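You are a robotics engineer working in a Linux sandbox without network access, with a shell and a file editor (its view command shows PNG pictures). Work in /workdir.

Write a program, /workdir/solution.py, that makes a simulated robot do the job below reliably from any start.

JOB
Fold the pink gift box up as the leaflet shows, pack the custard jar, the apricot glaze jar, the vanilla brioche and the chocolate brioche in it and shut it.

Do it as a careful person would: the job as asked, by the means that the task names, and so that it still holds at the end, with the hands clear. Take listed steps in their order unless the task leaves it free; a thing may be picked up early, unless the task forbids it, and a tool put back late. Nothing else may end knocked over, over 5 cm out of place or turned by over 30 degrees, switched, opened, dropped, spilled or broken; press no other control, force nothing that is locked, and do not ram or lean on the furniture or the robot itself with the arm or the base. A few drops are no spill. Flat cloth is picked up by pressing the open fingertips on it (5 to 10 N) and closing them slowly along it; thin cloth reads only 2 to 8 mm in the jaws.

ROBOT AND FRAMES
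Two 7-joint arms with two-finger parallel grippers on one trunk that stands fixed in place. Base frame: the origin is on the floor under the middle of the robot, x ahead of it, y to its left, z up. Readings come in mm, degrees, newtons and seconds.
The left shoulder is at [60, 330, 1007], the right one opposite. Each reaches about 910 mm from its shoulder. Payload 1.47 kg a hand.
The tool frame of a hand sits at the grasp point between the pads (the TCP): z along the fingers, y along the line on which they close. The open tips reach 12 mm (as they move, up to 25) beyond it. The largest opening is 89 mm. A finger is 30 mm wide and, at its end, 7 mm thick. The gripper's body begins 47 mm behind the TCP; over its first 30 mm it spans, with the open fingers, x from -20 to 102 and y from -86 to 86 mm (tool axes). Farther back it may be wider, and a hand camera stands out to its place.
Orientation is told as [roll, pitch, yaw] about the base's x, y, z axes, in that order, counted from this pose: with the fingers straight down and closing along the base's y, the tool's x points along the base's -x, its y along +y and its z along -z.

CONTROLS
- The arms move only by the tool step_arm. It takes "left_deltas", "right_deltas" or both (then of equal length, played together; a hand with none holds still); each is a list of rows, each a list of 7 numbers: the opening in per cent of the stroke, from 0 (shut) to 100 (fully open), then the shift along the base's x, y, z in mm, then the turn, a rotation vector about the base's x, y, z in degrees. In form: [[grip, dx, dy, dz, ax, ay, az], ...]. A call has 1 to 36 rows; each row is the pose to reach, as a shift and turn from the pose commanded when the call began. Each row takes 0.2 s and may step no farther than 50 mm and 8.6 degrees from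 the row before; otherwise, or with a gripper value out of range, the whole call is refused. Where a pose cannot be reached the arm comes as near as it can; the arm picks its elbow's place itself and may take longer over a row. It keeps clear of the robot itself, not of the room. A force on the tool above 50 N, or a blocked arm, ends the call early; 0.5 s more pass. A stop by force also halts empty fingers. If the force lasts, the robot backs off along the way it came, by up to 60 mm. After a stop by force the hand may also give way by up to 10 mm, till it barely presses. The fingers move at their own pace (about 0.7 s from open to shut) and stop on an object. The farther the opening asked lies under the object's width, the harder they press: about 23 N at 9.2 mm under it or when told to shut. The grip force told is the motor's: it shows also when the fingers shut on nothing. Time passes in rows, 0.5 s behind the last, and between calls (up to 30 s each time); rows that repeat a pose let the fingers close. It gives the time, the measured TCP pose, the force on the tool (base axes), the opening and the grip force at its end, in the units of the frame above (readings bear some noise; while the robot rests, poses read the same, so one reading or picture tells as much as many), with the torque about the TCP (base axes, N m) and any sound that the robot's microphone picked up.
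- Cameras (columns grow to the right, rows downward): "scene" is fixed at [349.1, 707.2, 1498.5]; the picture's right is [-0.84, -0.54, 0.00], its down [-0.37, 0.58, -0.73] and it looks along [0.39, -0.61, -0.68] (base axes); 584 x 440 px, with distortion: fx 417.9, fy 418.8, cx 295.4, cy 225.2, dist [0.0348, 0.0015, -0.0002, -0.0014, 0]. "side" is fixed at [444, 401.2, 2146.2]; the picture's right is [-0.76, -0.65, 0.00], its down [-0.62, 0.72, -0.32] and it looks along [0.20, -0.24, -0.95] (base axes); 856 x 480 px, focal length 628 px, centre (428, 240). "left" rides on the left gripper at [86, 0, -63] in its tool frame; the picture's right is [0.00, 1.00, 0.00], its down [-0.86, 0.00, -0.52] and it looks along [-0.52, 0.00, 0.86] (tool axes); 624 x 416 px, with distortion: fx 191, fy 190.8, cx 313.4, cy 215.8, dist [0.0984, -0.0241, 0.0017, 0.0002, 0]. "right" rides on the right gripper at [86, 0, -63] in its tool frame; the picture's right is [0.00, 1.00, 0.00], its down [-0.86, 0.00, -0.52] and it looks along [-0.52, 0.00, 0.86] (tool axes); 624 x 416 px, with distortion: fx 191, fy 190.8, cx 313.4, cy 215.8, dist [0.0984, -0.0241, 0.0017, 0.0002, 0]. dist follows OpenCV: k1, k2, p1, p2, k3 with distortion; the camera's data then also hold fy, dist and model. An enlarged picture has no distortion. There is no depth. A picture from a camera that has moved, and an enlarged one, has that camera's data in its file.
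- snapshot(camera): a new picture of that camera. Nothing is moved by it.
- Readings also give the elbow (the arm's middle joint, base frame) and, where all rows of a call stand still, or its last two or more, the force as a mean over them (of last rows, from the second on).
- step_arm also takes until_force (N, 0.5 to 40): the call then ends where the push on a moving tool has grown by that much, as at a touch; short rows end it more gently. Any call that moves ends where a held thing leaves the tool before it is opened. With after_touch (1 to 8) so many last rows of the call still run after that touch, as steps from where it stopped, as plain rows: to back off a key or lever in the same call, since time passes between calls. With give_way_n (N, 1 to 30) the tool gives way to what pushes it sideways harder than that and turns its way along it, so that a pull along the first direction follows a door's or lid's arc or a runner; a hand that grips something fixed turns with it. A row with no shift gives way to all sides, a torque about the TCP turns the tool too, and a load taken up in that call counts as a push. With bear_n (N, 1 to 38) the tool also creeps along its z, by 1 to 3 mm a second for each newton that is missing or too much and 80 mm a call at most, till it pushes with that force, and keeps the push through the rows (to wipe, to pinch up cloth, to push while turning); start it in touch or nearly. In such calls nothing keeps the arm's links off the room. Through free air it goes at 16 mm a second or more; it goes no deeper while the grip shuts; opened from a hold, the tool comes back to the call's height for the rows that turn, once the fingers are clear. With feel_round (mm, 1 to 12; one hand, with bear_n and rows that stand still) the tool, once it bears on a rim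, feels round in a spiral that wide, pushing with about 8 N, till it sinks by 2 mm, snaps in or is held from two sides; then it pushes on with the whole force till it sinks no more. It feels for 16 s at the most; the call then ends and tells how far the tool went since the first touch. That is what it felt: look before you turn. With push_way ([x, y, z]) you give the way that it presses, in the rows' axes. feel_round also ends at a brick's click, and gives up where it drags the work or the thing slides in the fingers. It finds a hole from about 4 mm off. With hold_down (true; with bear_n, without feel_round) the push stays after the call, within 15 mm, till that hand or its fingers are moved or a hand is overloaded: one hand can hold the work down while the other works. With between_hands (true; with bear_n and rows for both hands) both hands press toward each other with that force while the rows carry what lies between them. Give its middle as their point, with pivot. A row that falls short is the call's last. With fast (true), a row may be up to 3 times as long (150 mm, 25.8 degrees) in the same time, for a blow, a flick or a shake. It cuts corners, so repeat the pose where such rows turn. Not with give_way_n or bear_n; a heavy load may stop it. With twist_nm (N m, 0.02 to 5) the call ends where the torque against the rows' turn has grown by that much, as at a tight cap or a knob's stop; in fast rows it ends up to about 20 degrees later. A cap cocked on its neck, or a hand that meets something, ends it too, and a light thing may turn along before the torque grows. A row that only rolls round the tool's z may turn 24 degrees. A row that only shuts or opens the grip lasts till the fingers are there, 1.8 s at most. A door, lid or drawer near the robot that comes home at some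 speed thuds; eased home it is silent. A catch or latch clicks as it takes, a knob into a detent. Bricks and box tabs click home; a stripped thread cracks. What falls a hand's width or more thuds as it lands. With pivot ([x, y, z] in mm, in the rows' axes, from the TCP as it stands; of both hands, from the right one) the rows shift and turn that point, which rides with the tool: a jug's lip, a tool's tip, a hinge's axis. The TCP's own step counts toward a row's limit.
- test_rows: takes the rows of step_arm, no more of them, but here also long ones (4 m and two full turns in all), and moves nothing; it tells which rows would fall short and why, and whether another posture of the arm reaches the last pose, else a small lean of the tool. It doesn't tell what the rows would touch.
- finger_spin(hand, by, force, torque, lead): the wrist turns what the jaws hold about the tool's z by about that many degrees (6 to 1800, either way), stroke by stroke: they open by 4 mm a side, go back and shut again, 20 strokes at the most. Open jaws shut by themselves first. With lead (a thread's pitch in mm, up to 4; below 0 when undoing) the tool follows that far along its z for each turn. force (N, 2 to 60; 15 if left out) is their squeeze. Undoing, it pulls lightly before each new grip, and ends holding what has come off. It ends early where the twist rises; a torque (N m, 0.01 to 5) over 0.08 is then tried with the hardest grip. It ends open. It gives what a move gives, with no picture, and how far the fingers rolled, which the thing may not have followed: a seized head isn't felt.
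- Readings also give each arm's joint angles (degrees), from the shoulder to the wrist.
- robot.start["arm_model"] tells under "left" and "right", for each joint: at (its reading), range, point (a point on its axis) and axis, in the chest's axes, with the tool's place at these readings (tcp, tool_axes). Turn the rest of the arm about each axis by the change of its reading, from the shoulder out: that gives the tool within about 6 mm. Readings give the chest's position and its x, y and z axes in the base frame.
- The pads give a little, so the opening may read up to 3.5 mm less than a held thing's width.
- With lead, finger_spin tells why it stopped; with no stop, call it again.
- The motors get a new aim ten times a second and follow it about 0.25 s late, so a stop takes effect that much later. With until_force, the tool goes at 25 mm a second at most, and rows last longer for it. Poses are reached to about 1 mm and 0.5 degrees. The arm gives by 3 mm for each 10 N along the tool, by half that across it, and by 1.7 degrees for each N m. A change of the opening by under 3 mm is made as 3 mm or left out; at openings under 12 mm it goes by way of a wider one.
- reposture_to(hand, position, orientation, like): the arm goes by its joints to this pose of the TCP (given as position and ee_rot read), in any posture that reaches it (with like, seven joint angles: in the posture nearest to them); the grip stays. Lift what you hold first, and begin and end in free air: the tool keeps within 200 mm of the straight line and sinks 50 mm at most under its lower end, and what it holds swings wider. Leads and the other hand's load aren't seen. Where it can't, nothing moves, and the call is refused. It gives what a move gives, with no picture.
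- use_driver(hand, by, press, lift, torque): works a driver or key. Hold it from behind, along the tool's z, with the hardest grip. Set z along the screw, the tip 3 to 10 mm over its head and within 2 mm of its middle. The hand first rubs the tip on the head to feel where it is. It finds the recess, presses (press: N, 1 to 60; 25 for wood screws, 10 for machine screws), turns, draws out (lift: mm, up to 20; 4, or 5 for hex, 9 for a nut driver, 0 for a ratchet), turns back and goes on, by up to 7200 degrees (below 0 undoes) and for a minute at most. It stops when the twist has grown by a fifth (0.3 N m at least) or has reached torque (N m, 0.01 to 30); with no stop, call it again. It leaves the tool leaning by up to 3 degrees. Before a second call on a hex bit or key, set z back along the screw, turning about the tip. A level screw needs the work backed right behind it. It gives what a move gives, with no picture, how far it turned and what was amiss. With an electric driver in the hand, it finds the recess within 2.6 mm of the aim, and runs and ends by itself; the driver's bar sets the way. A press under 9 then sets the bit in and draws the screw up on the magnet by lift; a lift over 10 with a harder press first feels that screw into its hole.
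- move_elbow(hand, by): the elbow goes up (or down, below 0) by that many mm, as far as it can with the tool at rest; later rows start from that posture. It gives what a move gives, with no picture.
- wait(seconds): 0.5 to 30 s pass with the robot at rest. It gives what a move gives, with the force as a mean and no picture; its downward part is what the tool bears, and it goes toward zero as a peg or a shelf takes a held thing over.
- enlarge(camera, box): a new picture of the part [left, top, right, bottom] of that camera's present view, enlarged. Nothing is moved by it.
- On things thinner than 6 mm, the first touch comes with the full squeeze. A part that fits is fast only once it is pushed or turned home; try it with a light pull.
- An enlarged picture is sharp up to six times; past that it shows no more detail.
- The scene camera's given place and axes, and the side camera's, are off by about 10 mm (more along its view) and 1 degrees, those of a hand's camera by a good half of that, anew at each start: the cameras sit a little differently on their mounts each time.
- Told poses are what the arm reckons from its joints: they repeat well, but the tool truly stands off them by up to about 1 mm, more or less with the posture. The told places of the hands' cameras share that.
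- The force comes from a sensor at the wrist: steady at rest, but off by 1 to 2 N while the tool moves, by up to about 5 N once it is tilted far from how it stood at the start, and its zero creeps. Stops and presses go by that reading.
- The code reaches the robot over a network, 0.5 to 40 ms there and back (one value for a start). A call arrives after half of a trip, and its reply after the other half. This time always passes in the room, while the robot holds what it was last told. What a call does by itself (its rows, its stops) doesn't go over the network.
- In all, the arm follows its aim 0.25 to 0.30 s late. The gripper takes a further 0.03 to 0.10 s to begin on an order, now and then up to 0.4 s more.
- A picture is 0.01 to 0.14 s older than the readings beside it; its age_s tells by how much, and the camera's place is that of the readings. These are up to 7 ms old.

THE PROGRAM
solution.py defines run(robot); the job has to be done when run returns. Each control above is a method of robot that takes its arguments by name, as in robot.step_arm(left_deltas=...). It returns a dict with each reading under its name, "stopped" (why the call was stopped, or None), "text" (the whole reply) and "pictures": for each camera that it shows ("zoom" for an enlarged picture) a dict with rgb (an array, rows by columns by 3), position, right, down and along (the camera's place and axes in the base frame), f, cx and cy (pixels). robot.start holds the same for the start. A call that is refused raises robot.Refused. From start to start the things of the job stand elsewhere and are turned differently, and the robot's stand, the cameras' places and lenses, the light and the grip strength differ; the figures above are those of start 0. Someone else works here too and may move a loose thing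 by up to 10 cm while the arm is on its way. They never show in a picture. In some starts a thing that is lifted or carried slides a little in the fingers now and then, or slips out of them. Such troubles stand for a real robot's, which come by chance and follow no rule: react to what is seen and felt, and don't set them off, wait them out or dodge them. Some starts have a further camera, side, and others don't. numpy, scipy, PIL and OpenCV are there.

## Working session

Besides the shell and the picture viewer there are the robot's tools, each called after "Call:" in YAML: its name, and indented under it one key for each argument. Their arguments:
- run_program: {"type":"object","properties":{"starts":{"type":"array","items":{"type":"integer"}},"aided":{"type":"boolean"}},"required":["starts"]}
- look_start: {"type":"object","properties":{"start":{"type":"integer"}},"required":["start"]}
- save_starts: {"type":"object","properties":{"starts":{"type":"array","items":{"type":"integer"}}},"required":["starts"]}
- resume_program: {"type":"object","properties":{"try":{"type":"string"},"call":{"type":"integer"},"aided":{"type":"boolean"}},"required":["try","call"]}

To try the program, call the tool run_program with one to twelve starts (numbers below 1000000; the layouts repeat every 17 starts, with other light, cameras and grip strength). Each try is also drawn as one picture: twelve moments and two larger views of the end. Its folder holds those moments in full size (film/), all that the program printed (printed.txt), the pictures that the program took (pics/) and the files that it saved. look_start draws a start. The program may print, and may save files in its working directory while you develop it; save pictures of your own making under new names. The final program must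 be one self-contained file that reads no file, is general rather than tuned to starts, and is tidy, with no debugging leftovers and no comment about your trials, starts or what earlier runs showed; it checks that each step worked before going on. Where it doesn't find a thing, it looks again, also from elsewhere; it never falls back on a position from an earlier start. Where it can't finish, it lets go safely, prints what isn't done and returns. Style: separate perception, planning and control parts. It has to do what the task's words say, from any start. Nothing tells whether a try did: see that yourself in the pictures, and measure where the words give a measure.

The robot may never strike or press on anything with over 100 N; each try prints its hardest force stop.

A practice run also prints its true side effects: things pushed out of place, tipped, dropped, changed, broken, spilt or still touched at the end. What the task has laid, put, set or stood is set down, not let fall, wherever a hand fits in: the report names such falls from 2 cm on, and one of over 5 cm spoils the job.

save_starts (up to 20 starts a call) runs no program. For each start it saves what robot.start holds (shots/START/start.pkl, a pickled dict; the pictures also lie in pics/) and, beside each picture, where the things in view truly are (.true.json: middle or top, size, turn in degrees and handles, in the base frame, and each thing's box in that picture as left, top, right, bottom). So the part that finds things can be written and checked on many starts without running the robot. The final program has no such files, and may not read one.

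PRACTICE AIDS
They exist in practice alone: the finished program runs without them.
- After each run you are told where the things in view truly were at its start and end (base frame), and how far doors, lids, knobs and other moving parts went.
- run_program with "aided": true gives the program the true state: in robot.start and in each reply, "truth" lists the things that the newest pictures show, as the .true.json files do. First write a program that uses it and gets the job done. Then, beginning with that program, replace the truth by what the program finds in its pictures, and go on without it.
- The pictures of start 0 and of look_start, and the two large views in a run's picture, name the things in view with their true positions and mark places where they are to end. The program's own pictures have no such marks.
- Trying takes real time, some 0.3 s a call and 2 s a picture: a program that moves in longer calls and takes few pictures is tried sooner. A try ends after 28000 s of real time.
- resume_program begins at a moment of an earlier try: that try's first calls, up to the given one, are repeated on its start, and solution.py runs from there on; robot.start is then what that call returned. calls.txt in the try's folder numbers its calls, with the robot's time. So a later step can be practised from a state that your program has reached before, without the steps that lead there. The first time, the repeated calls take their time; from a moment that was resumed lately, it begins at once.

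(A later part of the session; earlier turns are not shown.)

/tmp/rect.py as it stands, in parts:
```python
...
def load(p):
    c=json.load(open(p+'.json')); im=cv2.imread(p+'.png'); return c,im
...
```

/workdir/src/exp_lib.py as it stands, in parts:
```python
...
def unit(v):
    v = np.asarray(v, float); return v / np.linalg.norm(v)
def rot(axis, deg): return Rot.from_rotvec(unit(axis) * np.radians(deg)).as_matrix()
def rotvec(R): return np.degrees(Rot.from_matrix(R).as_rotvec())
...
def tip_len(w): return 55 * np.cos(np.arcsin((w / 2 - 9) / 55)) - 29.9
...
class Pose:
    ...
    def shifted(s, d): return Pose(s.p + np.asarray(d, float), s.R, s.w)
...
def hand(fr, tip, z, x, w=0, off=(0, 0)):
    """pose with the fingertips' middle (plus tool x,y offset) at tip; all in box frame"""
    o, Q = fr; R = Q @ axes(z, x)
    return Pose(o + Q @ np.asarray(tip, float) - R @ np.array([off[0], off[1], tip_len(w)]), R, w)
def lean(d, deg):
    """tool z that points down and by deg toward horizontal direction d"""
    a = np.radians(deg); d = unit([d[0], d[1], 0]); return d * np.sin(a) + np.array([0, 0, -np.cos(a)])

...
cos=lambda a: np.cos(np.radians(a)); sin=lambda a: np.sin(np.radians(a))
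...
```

View /workdir/view/s.png

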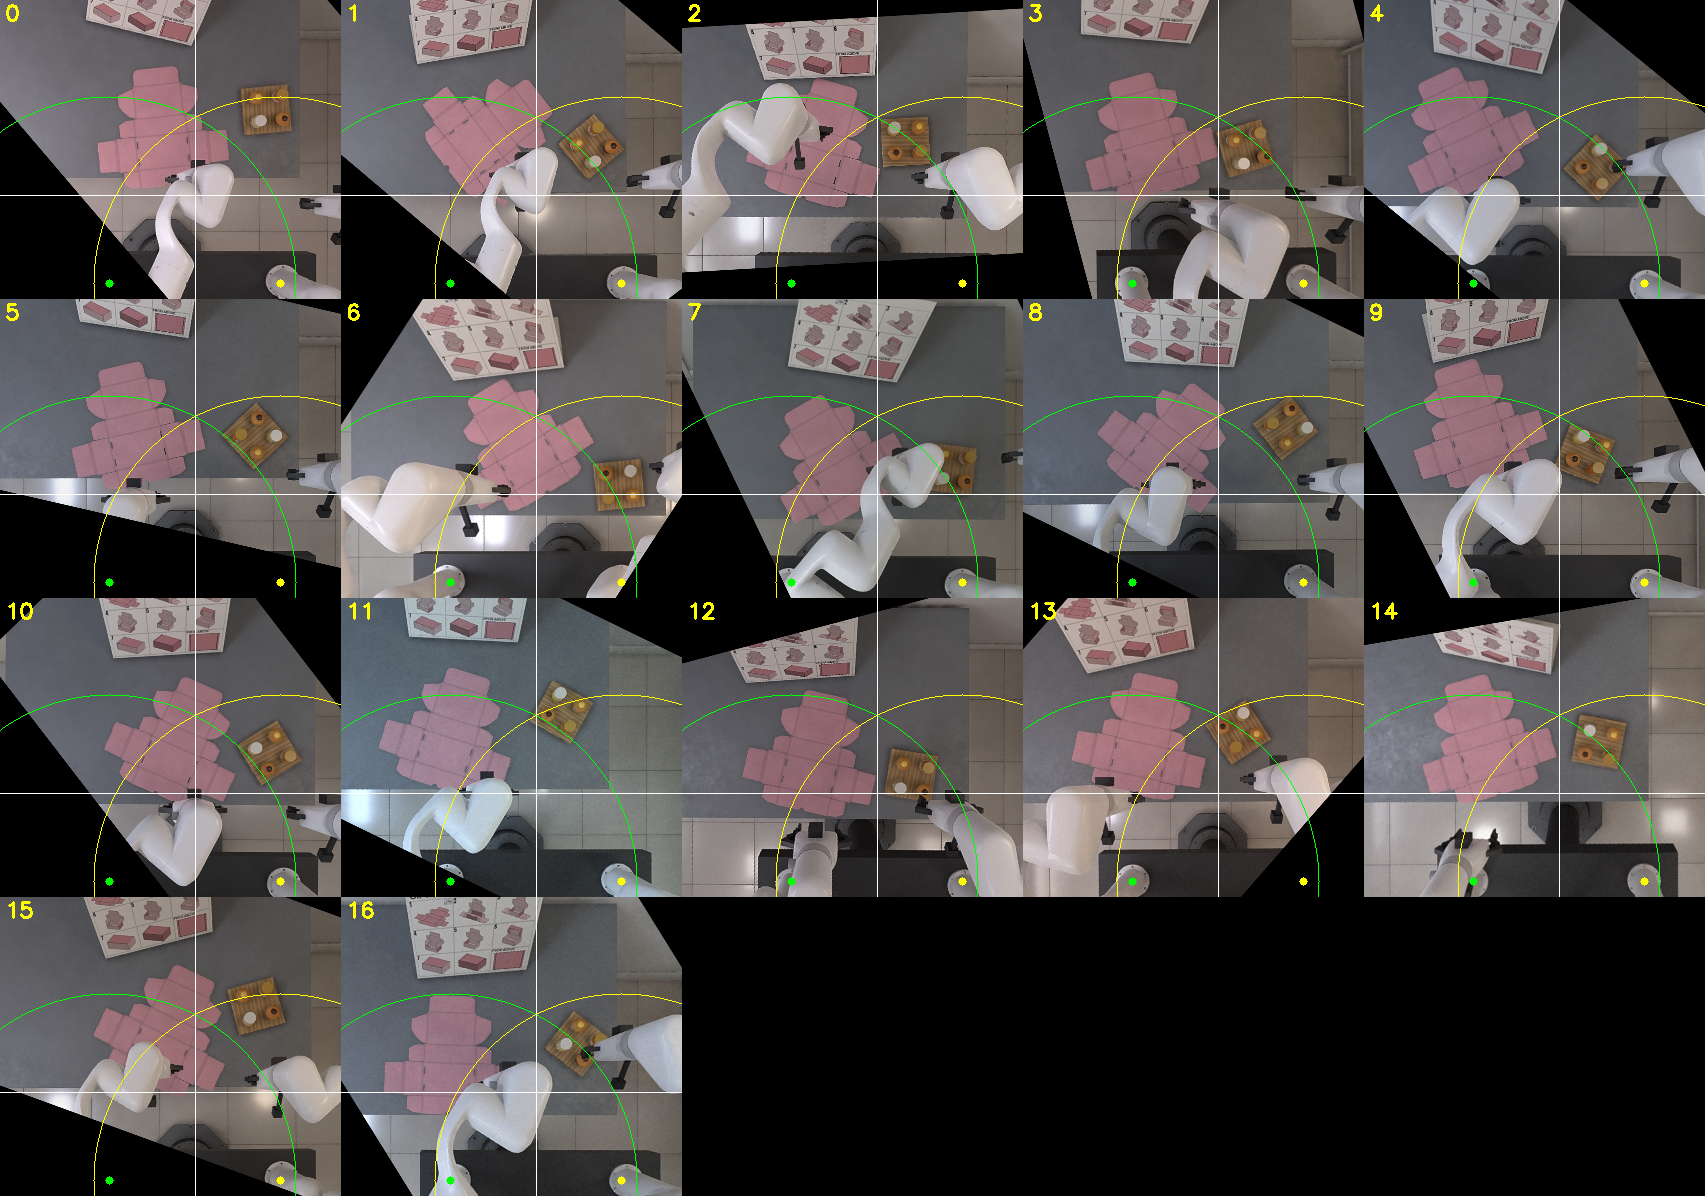

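```bash
cd /workdir
cat > src/geo.py <<'E'
import numpy as np, pickle
from scipy.spatial import cKDTree
from exp_lib import *
EAR=[(66,100),(66,154),(70,158.5),(116,158.5),(129.5,134),(132,100)]
WING=[(136.5,92),(138,100),(143,112),(152,124),(168,139),(189,152.5),(229,152.5),(251,92)]
TUCK=[(258,87),(300,87),(311,84),(319,76),(322,65)]
def rect(a,b,c,d): return [(a,c),(b,c),(b,d),(a,d)]
PAN={'base':(None,None,None,rect(-64,64,-103,103)),
 'FW':('base',(-64,0),(-1,0),rect(-134,-64,-100,100)),'BW':('base',(64,0),(1,0),rect(64,134,-100,100)),
 'lid':('BW',(134,0),(1,0),rect(134,258,-92,92)),'TF':('lid',(258,0),(1,0),TUCK+[(u,-v) for u,v in TUCK[::-1]])}
for n,s in (('L',1),('R',-1)):
    m=lambda P,k=1:[(k*u,s*v) for u,v in P]
    PAN[n+'FE']=('FW',(0,100*s),(0,s),m(EAR,-1)); PAN[n+'BE']=('BW',(0,100*s),(0,s),m(EAR))
    PAN[n+'LW']=('lid',(0,92*s),(0,s),m(WING)); PAN[n+'OW']=('base',(0,103*s),(0,s),m(rect(-64.5,64.5,103,174.5)))
    PAN[n+'WT']=(n+'OW',(0,174.5*s),(0,s),m(rect(-61,61,174.5,181.5))); PAN[n+'IW']=(n+'WT',(0,181.5*s),(0,s),m([(-60.5,181.5),(60.5,181.5),(58,250),(-58,250)]))
def frames(a):
    T={}
    for n,(par,h,d,_) in PAN.items():
        if par is None: T[n]=(np.eye(3),np.zeros(3)); continue
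        Q=rot(np.cross([d[0],d[1],0],[0,0,1]),a.get(n,0)); H=np.array([h[0],h[1],1.5]); R,t=T[par]
        T[n]=(R@Q,R@(H-Q@H)+t)
    return T
def on(a,n,u,v,z=0):
    R,t=frames(a)[n]; return R@np.array([u,v,z],float)+t
def poly_dist(P,q):
    P=np.array(P,float); A=P; B=np.roll(P,-1,0); e=B-A
    w=q[:,None,:]-A; t=np.clip((w*e).sum(-1)/(e*e).sum(-1),0,1); d=np.linalg.norm(w-t[...,None]*e,axis=-1).min(1)
    c=e[:,0]*w[...,1]-e[:,1]*w[...,0]; ins=(c>=0).all(1)|(c<=0).all(1)
    return np.where(ins,0,d)
def panel_dist(a,pts):
    out={}
    for n,(R,t) in frames(a).items():
        q=(pts-t)@R; out[n]=np.hypot(poly_dist(PAN[n][3],q[:,:2]),q[:,2]-1.5)-1.5
    return out
def slab(lo,hi,step=5):
    g=[np.linspace(a,b,max(2,int(np.ceil((b-a)/step))+1)) for a,b in zip(lo,hi)]; P=np.stack(np.meshgrid(*g,indexing='ij'),-1).reshape(-1,3)
    return P[((P==np.array(lo))|(P==np.array(hi))).any(1)]
def ring(z0,z1,f,step=7):
    return np.vstack([f(z) for z in np.arange(z0,z1-1e-6,-step)])
_cache={}
def hand_parts(w):
    w=round(w)
    if w in _cache: return _cache[w]
    T=tip_len(w); h=w/2; f=[]; k=[]
    for s in (1,-1):
        F=np.vstack([slab([-15.5,h,T-38],[15.5,h+6,T],3),slab([-8,h+6,T-40],[8,h+11,T-5],3)]); f.append(F*[1,s,1])
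        def bar(a,b,r,x): return np.vstack([slab([-x,p[0]-r,p[1]-r],[x,p[0]+r,p[1]+r],6) for p in np.linspace(a,b,7)])
        K=np.vstack([bar((h+11,T-46),(h+26,T-61),5,13),bar((h+11,T-46),(20,-76),5,14),bar((h+26,T-61),(max(h+36,50),-72-(89-w)*0.15),5,8)]); k.append(K*[1,s,1])
    an=np.radians(np.arange(0,360,9)); 
    def body(z):
        t=(-47-z)/103; a=20+19*t; b=52-10*max(0,t-0.6)/0.4; e=0.5+0.5*t
        return np.column_stack([a*np.sign(np.cos(an))*abs(np.cos(an))**e,b*np.sign(np.sin(an))*abs(np.sin(an))**e,np.full(len(an),z)])
    B=np.vstack([ring(-47,-150,body),slab([-18,-48,-48],[18,48,-47]),ring(-150,-290,lambda z:np.column_stack([44*np.cos(an),44*np.sin(an),np.full(len(an),z)]),10),slab([-54,-17,-112],[-28,17,-74])])
    C=np.vstack([slab([72,-15,-88],[108,15,-54])]+[slab(p-6,p+6,12) for p in np.linspace(np.array([85.,0,-78]),np.array([30.,0,-115]),8)])
    _cache[w]={'f+':f[0],'f-':f[1],'link':np.vstack(k),'body':B,'cam':C}; return _cache[w]
ID=(np.array([0,0,0.0]),np.eye(3))
def clear(q,a,lim=12):
    "q: pose in box frame (built with fr=ID). lists near pairs"
    out=[]
    for part,P in hand_parts(q.w).items():
        X=P@q.R.T+q.p
        for n,d in panel_dist(a,X).items():
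            if d.min()<lim: out.append(f"{part}/{n}:{d.min():.0f}")
        if X[:,2].min()<lim-3 and part[0]!='f': out.append(f"{part}/table:{X[:,2].min():.0f}")
    return " ".join(out)
def cloud(q): return np.vstack(list(hand_parts(q.w).values()))@q.R.T+q.p
def hands_gap(a,b): return cKDTree(cloud(a)).query(cloud(b))[0].min()
AM=pickle.load(open('/workdir/shots/0/start.pkl','rb'))['arm_model']
def fk(h,q):
    m=AM[h]; R=np.eye(3); t=np.zeros(3); pts=[]; ax=[]
    for i in range(7):
        p=np.array(m['point'][i])+[0,0,1007]; pts.append(R@p+t); ax.append(R@unit(m['axis'][i]))
        Q=rot(m['axis'][i],q[i]-m['at'][i]); t=R@(p-Q@p)+t; R=R@Q
    return R@(np.array(m['tcp'])+[0,0,1007])+t, R@np.array(m['tool_axes']).T, np.array(pts), np.array(ax)
def ik(h,pose,q0,n=80):
    q=np.array(q0,float); lo,hi=np.array(AM[h]['range']).T
    for _ in range(n):
        p,R,pts,ax=fk(h,q); e=np.r_[pose.p-p,np.radians(rotvec(pose.R@R.T))*200]
        if np.linalg.norm(e)<0.3: break
        J=np.vstack([np.cross(ax,p-pts).T,ax.T*200]); dq=np.degrees(J.T@np.linalg.solve(J@J.T+100*np.eye(6),e))
        q=np.clip(q+dq*min(1,10/abs(dq).max()),lo+1,hi-1)
    return q,np.linalg.norm(e)
def stretch(h,pose):
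    "distance shoulder-wrist centre; max 645"
    z=pose.R[:,2]; d=pose.p-247*z-np.array([60,330 if h=='left' else -330,1007.]); a=d@z
    return np.hypot(a,np.linalg.norm(d-a*z)-76)
def place(q,x,y): return q.shifted([x,y,740])
E
cd src; cat > /tmp/d1.py <<'E'
import sys; sys.path.insert(0,'/workdir/src')
from geo import *
az=lambda a:[cos(a),sin(a)]
for hz in (20,35,50):
  Hd=hand(ID,[-30,20,9],lean(az(hz),48),[sin(hz),-cos(hz),0],0)
  print('az',hz,[round(stretch('right',place(Hd,*c))) for c in ((549,140),(484,280),(385,270),(400,30))])
  for th in (110,120,130,140): print('  ',th,clear(Hd,dict(BW=th,lid=9,LLW=8),20))
E
python3 /tmp/d1.py
```

```text
az 20 [453, 541, 500, 287]
   110 f+/base:1 f+/FW:15 f-/base:6 body/FW:15
   120 f+/base:1 f+/FW:15 f-/base:6 body/FW:15
   130 f+/base:1 f+/FW:15 f-/base:6 link/lid:5 link/TF:8 body/FW:15 body/lid:8 body/TF:8
   140 f+/base:1 f+/FW:15 f-/base:6 link/lid:-1 link/TF:11 body/FW:15 body/lid:-1 body/TF:-1 cam/lid:-1 cam/TF:8 cam/RLW:-1
az 35 [442, 518, 472, 273]
   110 f+/base:1 f+/FW:15 f-/base:6 body/FW:15
   120 f+/base:1 f+/FW:15 f-/base:6 body/FW:15
   130 f+/base:1 f+/FW:15 f-/base:6 link/lid:-0 link/TF:8 body/FW:15 body/lid:1 body/TF:0 cam/lid:4 cam/RLW:-1
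   140 f+/base:1 f+/FW:15 f-/base:6 link/lid:-1 link/TF:13 body/FW:15 body/lid:-1 body/TF:-1 cam/lid:-1 cam/TF:-0 cam/RLW:-1
az 50 [440, 509, 457, 272]
   110 f+/base:1 f+/FW:16 f-/base:6 body/base:19 body/FW:15 cam/BW:18 cam/lid:12 cam/RLW:13
   120 f+/base:1 f+/FW:16 f-/base:6 body/base:19 body/FW:15 cam/BW:10 cam/lid:-1 cam/RBE:14 cam/RLW:-1
   130 f+/base:1 f+/FW:16 f-/base:6 link/lid:-1 link/TF:11 body/base:19 body/FW:15 body/lid:-1 body/TF:-1 body/RLW:6 cam/BW:5 cam/lid:-1 cam/RBE:7 cam/RLW:-1
   140 f+/base:1 f+/FW:16 f-/base:6 link/lid:-1 link/TF:18 body/base:19 body/FW:15 body/lid:-1 body/TF:-1 body/RLW:-0 cam/BW:3 cam/lid:-1 cam/TF:13 cam/RBE:5 cam/RLW:-1
```

```bash
cd /workdir; ls; ls src runs; cat src/exp_lib.py
```

```text
pics
runs
sheet.py
shots
solution.py
src
start0
view
runs:
002_start0
003_start0
004_start0
005_start0
006_start0
007_start0
008_start0
009_start0
010_start0
011_start0
012_start0

src:
exp_lib.py
geo.py
import numpy as np, pickle
from scipy.spatial.transform import Rotation as Rot

R0 = np.diag([-1.0, 1.0, -1.0])
HANDS = ("left", "right")
def unit(v):
    v = np.asarray(v, float); return v / np.linalg.norm(v)
def rot(axis, deg): return Rot.from_rotvec(unit(axis) * np.radians(deg)).as_matrix()
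def rotvec(R): return np.degrees(Rot.from_matrix(R).as_rotvec())
def from_rpy(rpy): return Rot.from_euler("xyz", rpy, degrees=True).as_matrix() @ R0
def to_rpy(R): return Rot.from_matrix(R @ R0.T).as_euler("xyz", degrees=True)
def tip_len(w): return 55 * np.cos(np.arcsin((w / 2 - 9) / 55)) - 29.9
def axes(z, x):
    z = unit(z); x = np.asarray(x, float); x = unit(x - z * (x @ z)); return np.column_stack([x, np.cross(z, x), z])

class Pose:
    def __init__(s, p, R, w): s.p = np.array(p, float); s.R = np.array(R, float); s.w = float(w)
    def shifted(s, d): return Pose(s.p + np.asarray(d, float), s.R, s.w)
    def opened(s, w): return Pose(s.p, s.R, w)
    def turned(s, axis, deg, about):
        Q = rot(axis, deg); return Pose(about + Q @ (s.p - about), Q @ s.R, s.w)

def swing_spin(h, q):
    z = q.R[:, 2]; ax = np.cross([0, 0, -1.0], z); n = np.linalg.norm(ax)
    sw = ax / n * np.arctan2(n, -z[2]) if n > 1e-9 else np.zeros(3)
    T = Rot.from_rotvec(-sw).as_matrix() @ q.R @ R0.T
    psi = np.degrees(np.arctan2(T[1, 0], T[0, 0])); sg = 1 if h == "left" else -1
    wr = q.p - 150 * z
    az = np.degrees(np.arctan2(wr[1] - 330 * sg, wr[0] - 60))
    return np.array([np.degrees(sw[0]), np.degrees(sw[1]), az + sg * ((sg * (psi - az)) % 360)])
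def from_swing_spin(v): return Rot.from_rotvec(np.radians([v[0], v[1], 0])).as_matrix() @ rot([0, 0, 1], v[2]) @ R0

class Rig:
    def __init__(s, robot):
        s.robot = robot; s.r = robot.start; s.cmd = {}; s.truth = {}
        s.note(robot.start)
        for h in HANDS: s.sync(h, True)
    def note(s, r):
        if "left_position" in r: s.r = r
        for t in r.get("truth") or []: s.truth[t["name"].replace("pink gift box", "").strip() or "box"] = t
        s.fresh = [t["name"].replace("pink gift box", "").strip() or "box" for t in r.get("truth") or []]
        return r
    def meas(s, h): return Pose(s.r[h + "_position"], from_rpy(s.r[h + "_ee_rot"]), s.r[h + "_opening"])
    def sync(s, h, w=False):
        m = s.meas(h)
        if not w: m.w = s.cmd[h].w
        s.cmd[h] = m
    def force(s, h): return np.array(s.r[h + "_wrist_force"])
    def rows(s, h, poses):
        c = s.cmd[h]
        return [[float(np.clip(q.w / 0.889, 0, 100))] + [float(a) for a in q.p - c.p] + [float(a) for a in rotvec(q.R @ c.R.T)] for q in poses]
    def dense(s, paths, mm, deg):
        n = max(len(p) for p in paths.values()); out = {h: [] for h in paths}
        for i in range(n):
            seg = {h: (s.cmd[h] if i == 0 else p[min(i - 1, len(p) - 1)], p[min(i, len(p) - 1)]) for h, p in paths.items()}
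            st = {h: (swing_spin(h, a), swing_spin(h, b)) for h, (a, b) in seg.items()}
            k = max(1, max(int(np.ceil(max(np.linalg.norm(b.p - a.p) / mm, np.linalg.norm(st[h][1] - st[h][0]) / deg * 1.1) - 1e-9)) for h, (a, b) in seg.items()))
            for h, (a, b) in seg.items():
                for j in range(1, k + 1):
                    t = j / k; R = from_swing_spin(st[h][0] + t * (st[h][1] - st[h][0]))
                    ta, tb = a.p + a.R[:, 2] * 20, b.p + b.R[:, 2] * 20
                    out[h].append(Pose(ta + t * (tb - ta) - R[:, 2] * 20, R, b.w))
        return out
    def go(s, mm=35, deg=8, say=None, opts={}, **paths):
        paths = {h: (p if isinstance(p, list) else [p]) for h, p in paths.items()}
        d = s.dense(paths, mm, deg); n = len(next(iter(d.values()))); i = 0
        while i < n:
            j = min(n, i + 20)
            r = s.note(s.robot.step_arm(**{h + "_deltas": s.rows(h, q[i:j]) for h, q in d.items()}, **opts))
            for h, q in d.items(): s.cmd[h] = q[j - 1]
            extra = [l for l in r["text"].split("\n") if not l.startswith(("left_", "right_", "chest", "time", "left joints", "right joints"))]
            extra = [l for l in extra if "changed by as much" not in l]
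            if extra: print("   !", " | ".join(extra)[:300])
            if r["stopped"]:
                for h in d: s.sync(h)
                break
            i = j
        if say: s.report(say, list(paths))
        return r
    def report(s, say, hands=HANDS):
        Q = s.frame()[1]; f = lambda v: ",".join(f"{a:.1f}" for a in Q.T @ v)
        o = f"{say} #{s.robot._n}"
        for h in HANDS:
            m = s.meas(h)
            o += f" {h[0]}F({f(s.force(h))})"
            if h in hands and np.linalg.norm(m.p - s.cmd[h].p) > 1.5: o += f" e({f(m.p - s.cmd[h].p)})"
            if h in hands and abs(m.w - s.cmd[h].w) > 0.5: o += f" w{m.w:.1f} g{s.r[h+'_gripper_force']}"
        print(o, s.angles())
    def angles(s, only=None):
        ab = lambda n: "".join(w[0] for w in n.split()).upper() if n not in ("lid",) else "lid"
        b = s.truth["box"]
        return "| %d,%d,%d y%d t%d " % (*b["centre"], b["yaw"], b["tilt"]) + " ".join(f"{ab(n)}={s.truth[n]['now']:.0f}" for n in sorted(s.fresh) if "now" in s.truth[n] and (abs(s.truth[n]['now']) > 1.5))
    def zoom(s, cam, point, mm):
        c = s.robot.start["pictures"].get(cam) or s.cams[cam]
        d = np.asarray(point) - c["position"]; z = d @ c["along"]
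        x = c["cx"] + c["f"] * (d @ c["right"]) / z; y = c["cy"] + c["f"] * (d @ c["down"]) / z; r = c["f"] * mm / z
        H, W = c["rgb"].shape[:2]
        return s.note(s.robot.enlarge(camera=cam, box=[int(max(0, x - r)), int(max(0, y - r)), int(min(W, x + r)), int(min(H, y + r))]))
    def frame(s):
        b = s.truth["box"]; Q = rot([0, 0, 1], b["yaw"] + 90); o = np.array([b["centre"][0], b["centre"][1], 740.0])
        return o, Q

def hand(fr, tip, z, x, w=0, off=(0, 0)):
    """pose with the fingertips' middle (plus tool x,y offset) at tip; all in box frame"""
    o, Q = fr; R = Q @ axes(z, x)
    return Pose(o + Q @ np.asarray(tip, float) - R @ np.array([off[0], off[1], tip_len(w)]), R, w)
def lean(d, deg):
    """tool z that points down and by deg toward horizontal direction d"""
    a = np.radians(deg); d = unit([d[0], d[1], 0]); return d * np.sin(a) + np.array([0, 0, -np.cos(a)])

def touch(g,h,d,f=3,mm=2):
    return g.go(**{h:g.cmd[h].shifted(d)},mm=mm,opts=dict(until_force=f))
def W(fr,p): return fr[0]+fr[1]@np.array(p,float)
def tipof(g,h,fr):
    m=g.meas(h); return np.round(fr[1].T@(m.p+m.R[:,2]*tip_len(m.w)-fr[0]),1)
cos=lambda a: np.cos(np.radians(a)); sin=lambda a: np.sin(np.radians(a))
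UP=np.array([0,0,1.0])
def straddle(fr,H,d,xdir,a_in,z_in,tilt,w,side=0):
    """inner finger's pad tip at a_in inside hinge point H (outward direction d), tool tilted so the outer finger rises"""
    d=np.array([d[0],d[1],0.0]); y=d*cos(tilt)+UP*sin(tilt); z=-UP*cos(tilt)+d*sin(tilt)
    Pi=np.array([H[0],H[1],0.0])-d*a_in+UP*z_in
    return hand(fr,Pi+y*w/2,z,xdir,w)
def pinch(fr,H,d,xdir,ang,r,w,off=0):
    """jaws round a panel hinged at H standing at ang; fingertips r from the hinge"""
    d=np.array([d[0],d[1],0.0]); e=d*cos(ang)+UP*sin(ang); n=-d*sin(ang)+UP*cos(ang)
    return hand(fr,np.array([H[0],H[1],1.5])+e*r+n*off,-e,xdir,w)
```

```bash
cd /workdir; cat src/geo.py; cat /tmp/e7.py; cat sheet.py
```

```text
import numpy as np, pickle
from scipy.spatial import cKDTree
from exp_lib import *
EAR=[(66,100),(66,154),(70,158.5),(116,158.5),(129.5,134),(132,100)]
WING=[(136.5,92),(138,100),(143,112),(152,124),(168,139),(189,152.5),(229,152.5),(251,92)]
TUCK=[(258,87),(300,87),(311,84),(319,76),(322,65)]
def rect(a,b,c,d): return [(a,c),(b,c),(b,d),(a,d)]
PAN={'base':(None,None,None,rect(-64,64,-103,103)),
 'FW':('base',(-64,0),(-1,0),rect(-134,-64,-100,100)),'BW':('base',(64,0),(1,0),rect(64,134,-100,100)),
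 'lid':('BW',(134,0),(1,0),rect(134,258,-92,92)),'TF':('lid',(258,0),(1,0),TUCK+[(u,-v) for u,v in TUCK[::-1]])}
for n,s in (('L',1),('R',-1)):
    m=lambda P,k=1:[(k*u,s*v) for u,v in P]
    PAN[n+'FE']=('FW',(0,100*s),(0,s),m(EAR,-1)); PAN[n+'BE']=('BW',(0,100*s),(0,s),m(EAR))
    PAN[n+'LW']=('lid',(0,92*s),(0,s),m(WING)); PAN[n+'OW']=('base',(0,103*s),(0,s),m(rect(-64.5,64.5,103,174.5)))
    PAN[n+'WT']=(n+'OW',(0,174.5*s),(0,s),m(rect(-61,61,174.5,181.5))); PAN[n+'IW']=(n+'WT',(0,181.5*s),(0,s),m([(-60.5,181.5),(60.5,181.5),(58,250),(-58,250)]))
def frames(a):
    T={}
    for n,(par,h,d,_) in PAN.items():
        if par is None: T[n]=(np.eye(3),np.zeros(3)); continue
        Q=rot(np.cross([d[0],d[1],0],[0,0,1]),a.get(n,0)); H=np.array([h[0],h[1],1.5]); R,t=T[par]
        T[n]=(R@Q,R@(H-Q@H)+t)
    return T
def on(a,n,u,v,z=0):
    R,t=frames(a)[n]; return R@np.array([u,v,z],float)+t
def poly_dist(P,q):
    P=np.array(P,float); A=P; B=np.roll(P,-1,0); e=B-A
    w=q[:,None,:]-A; t=np.clip((w*e).sum(-1)/(e*e).sum(-1),0,1); d=np.linalg.norm(w-t[...,None]*e,axis=-1).min(1)
    c=e[:,0]*w[...,1]-e[:,1]*w[...,0]; ins=(c>=0).all(1)|(c<=0).all(1)
    return np.where(ins,0,d)
def panel_dist(a,pts):
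    out={}
    for n,(R,t) in frames(a).items():
        q=(pts-t)@R; out[n]=np.hypot(poly_dist(PAN[n][3],q[:,:2]),q[:,2]-1.5)-1.5
    return out
def slab(lo,hi,step=5):
    g=[np.linspace(a,b,max(2,int(np.ceil((b-a)/step))+1)) for a,b in zip(lo,hi)]; P=np.stack(np.meshgrid(*g,indexing='ij'),-1).reshape(-1,3)
    return P[((P==np.array(lo))|(P==np.array(hi))).any(1)]
def ring(z0,z1,f,step=7):
    return np.vstack([f(z) for z in np.arange(z0,z1-1e-6,-step)])
_cache={}
def hand_parts(w):
    w=round(w)
    if w in _cache: return _cache[w]
    T=tip_len(w); h=w/2; f=[]; k=[]
    for s in (1,-1):
        F=np.vstack([slab([-15.5,h,T-38],[15.5,h+6,T],3),slab([-8,h+6,T-40],[8,h+11,T-5],3)]); f.append(F*[1,s,1])
        def bar(a,b,r,x): return np.vstack([slab([-x,p[0]-r,p[1]-r],[x,p[0]+r,p[1]+r],6) for p in np.linspace(a,b,7)])
        K=np.vstack([bar((h+11,T-46),(h+26,T-61),5,13),bar((h+11,T-46),(20,-76),5,14),bar((h+26,T-61),(max(h+36,50),-72-(89-w)*0.15),5,8)]); k.append(K*[1,s,1])
    an=np.radians(np.arange(0,360,9)); 
    def body(z):
        t=(-47-z)/103; a=20+19*t; b=52-10*max(0,t-0.6)/0.4; e=0.5+0.5*t
        return np.column_stack([a*np.sign(np.cos(an))*abs(np.cos(an))**e,b*np.sign(np.sin(an))*abs(np.sin(an))**e,np.full(len(an),z)])
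    B=np.vstack([ring(-47,-150,body),slab([-18,-48,-48],[18,48,-47]),ring(-150,-290,lambda z:np.column_stack([44*np.cos(an),44*np.sin(an),np.full(len(an),z)]),10),slab([-54,-17,-112],[-28,17,-74])])
    C=np.vstack([slab([72,-15,-88],[108,15,-54])]+[slab(p-6,p+6,12) for p in np.linspace(np.array([85.,0,-78]),np.array([30.,0,-115]),8)])
    _cache[w]={'f+':f[0],'f-':f[1],'link':np.vstack(k),'body':B,'cam':C}; return _cache[w]
ID=(np.array([0,0,0.0]),np.eye(3))
def clear(q,a,lim=12):
    "q: pose in box frame (built with fr=ID). lists near pairs"
    out=[]
    for part,P in hand_parts(q.w).items():
        X=P@q.R.T+q.p
        for n,d in panel_dist(a,X).items():
            if d.min()<lim: out.append(f"{part}/{n}:{d.min():.0f}")
        if X[:,2].min()<lim-3 and part[0]!='f': out.append(f"{part}/table:{X[:,2].min():.0f}")
    return " ".join(out)
def cloud(q): return np.vstack(list(hand_parts(q.w).values()))@q.R.T+q.p
def hands_gap(a,b): return cKDTree(cloud(a)).query(cloud(b))[0].min()
AM=pickle.load(open('/workdir/shots/0/start.pkl','rb'))['arm_model']
def fk(h,q):
    m=AM[h]; R=np.eye(3); t=np.zeros(3); pts=[]; ax=[]
    for i in range(7):
        p=np.array(m['point'][i])+[0,0,1007]; pts.append(R@p+t); ax.append(R@unit(m['axis'][i]))
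        Q=rot(m['axis'][i],q[i]-m['at'][i]); t=R@(p-Q@p)+t; R=R@Q
    return R@(np.array(m['tcp'])+[0,0,1007])+t, R@np.array(m['tool_axes']).T, np.array(pts), np.array(ax)
def ik(h,pose,q0,n=80):
    q=np.array(q0,float); lo,hi=np.array(AM[h]['range']).T
    for _ in range(n):
        p,R,pts,ax=fk(h,q); e=np.r_[pose.p-p,np.radians(rotvec(pose.R@R.T))*200]
        if np.linalg.norm(e)<0.3: break
        J=np.vstack([np.cross(ax,p-pts).T,ax.T*200]); dq=np.degrees(J.T@np.linalg.solve(J@J.T+100*np.eye(6),e))
        q=np.clip(q+dq*min(1,10/abs(dq).max()),lo+1,hi-1)
    return q,np.linalg.norm(e)
def stretch(h,pose):
    "distance shoulder-wrist centre; max 645"
    z=pose.R[:,2]; d=pose.p-247*z-np.array([60,330 if h=='left' else -330,1007.]); a=d@z
    return np.hypot(a,np.linalg.norm(d-a*z)-76)
def place(q,x,y): return q.shifted([x,y,740])
def run(robot):
    g = Rig(robot); fr = g.frame()
    Rh = lambda z,u=-30: hand(fr,[u,-30,z],lean([0,1],30),[1,0,0],0)
    def Lh(u,z,l=50,v=30): return hand(fr,[u,v,z],lean([1,0],l),[1,0,0])
    g.go(left=Lh(-170,120)); g.go(right=Rh(100))
    g.go(left=[Lh(-170,-32),Lh(-128,-32)],right=Rh(15))
    g.go(right=Rh(-3),mm=3,say="press")
    g.zoom("scene",W(fr,[-60,0,30]),200)
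    def edge(a,l,s):
        E=np.array([-64-70*cos(a),70*sin(a)]); zz=np.array([sin(l),-cos(l)]); n=np.array([cos(l),sin(l)])
        p=E+s*zz-16*n; return Lh(p[0],p[1],l)
    def mv(pts,say):
        g.go(left=pts,mm=8); g.note(robot.wait(seconds=1)); g.report(say,["left"])
    for a in (6,12,20): mv(edge(a,50,20),f"lift{a}")
    mv(edge(0,50,20),"back")
    for a in (20,30,40): mv(edge(a,50,20),f"lift{a}")
    mv([edge(20,50,20),edge(0,50,20)],"back")
    def at(a,r=58,l=50):
        n=np.array([cos(l),sin(l)]); p=np.array([-64-r*cos(a)-1.5*sin(a),1.5+r*sin(a)-1.5*cos(a)])-14*n
        return Lh(p[0],p[1],l)
    for top in (60,90,110,130):
        if top==110:
            g.go(right=[Rh(15),Rh(15,15)]); g.go(right=Rh(-5,15),mm=3)
        mv([edge(20,50,20),edge(40,50,15)]+[at(a) for a in np.arange(50,top+1,10)],f"fold{top}")
        if top==90: g.zoom("scene",W(fr,[-60,0,30]),200)
        mv([at(a) for a in np.arange(top,49,-10)]+[edge(40,50,15),edge(20,50,20)],"  back")
    g.note(robot.wait(seconds=30)); g.report("  rest30",[])
    g.zoom("scene",W(fr,[-60,0,30]),200)
import sys,glob,os
from PIL import Image, ImageDraw
# sheet.py run_glob cols width [pattern...]
d=sorted(glob.glob('runs/'+sys.argv[1]+'*'))[-1]; cols=int(sys.argv[2]); W=int(sys.argv[3])
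fs=sorted(f for f in glob.glob(d+'/pics/*.png') if not os.path.basename(f).startswith('000'))
if len(sys.argv)>4:
    sel=eval(sys.argv[4]); fs=fs[sel] if isinstance(sel,slice) else [fs[i] for i in sel]
H=int(W*0.72); rows=(len(fs)+cols-1)//cols
m=Image.new('RGB',(cols*W,rows*H))
for i,f in enumerate(fs):
    im=Image.open(f).convert('RGB'); s=min(W/im.width,H/im.height); im=im.resize((int(im.width*s),int(im.height*s)),Image.LANCZOS)
    im=im.point(lambda v:int(255*(v/255)**0.8))
    ImageDraw.Draw(im).text((3,3),os.path.basename(f)[:-4],fill=(255,255,0)); m.paste(im,((i%cols)*W,(i//cols)*H))
m.save('view/s.png'); print(len(fs))
```

View /workdir/start0/pics/000_scene.png

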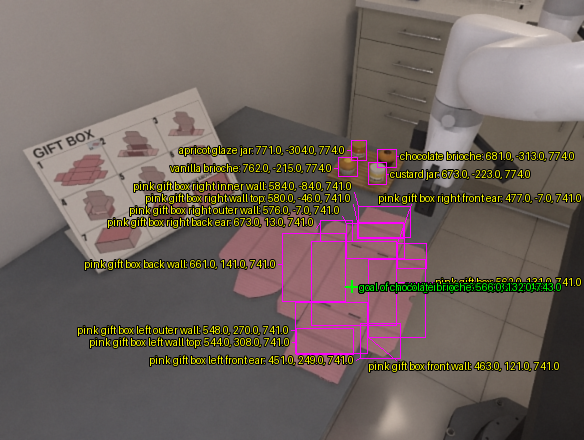

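```bash
cd /workdir; ls -t view | head -50; ls runs/002_start0 runs/002_start0/pics runs/012_start0; cat runs/012_start0/calls.txt | head -20
```

```text
s.png
tray.png
rect.png
leaflet.png
scenes1.png
scenes0.png
runs/002_start0:
calls.txt
film
film.png
pics
printed.txt
solution.py

runs/002_start0/pics:
000_left.json
000_left.png
000_right.json
000_right.png
000_scene.json
000_scene.png
000_side.json
000_side.png
001_zoom.json
001_zoom.png
002_zoom.json
002_zoom.png
004_left.json
004_left.png
005_zoom.json
005_zoom.png

runs/012_start0:
calls.txt
film
film.png
pics
printed.txt
solution.py
1 4.6 s step_arm
2 7.5 s step_arm
3 12.2 s step_arm
4 13.7 s step_arm
5 15.7 s step_arm
6 17.4 s step_arm
7 17.4 s enlarge
8 18.4 s step_arm
9 19.9 s wait
10 20.6 s step_arm
11 22.1 s wait
12 23.0 s step_arm
13 24.5 s wait
14 25.9 s step_arm
15 27.4 s wait
16 28.7 s step_arm
17 30.2 s wait
18 31.1 s step_arm
19 32.6 s wait
20 33.6 s step_arm
```

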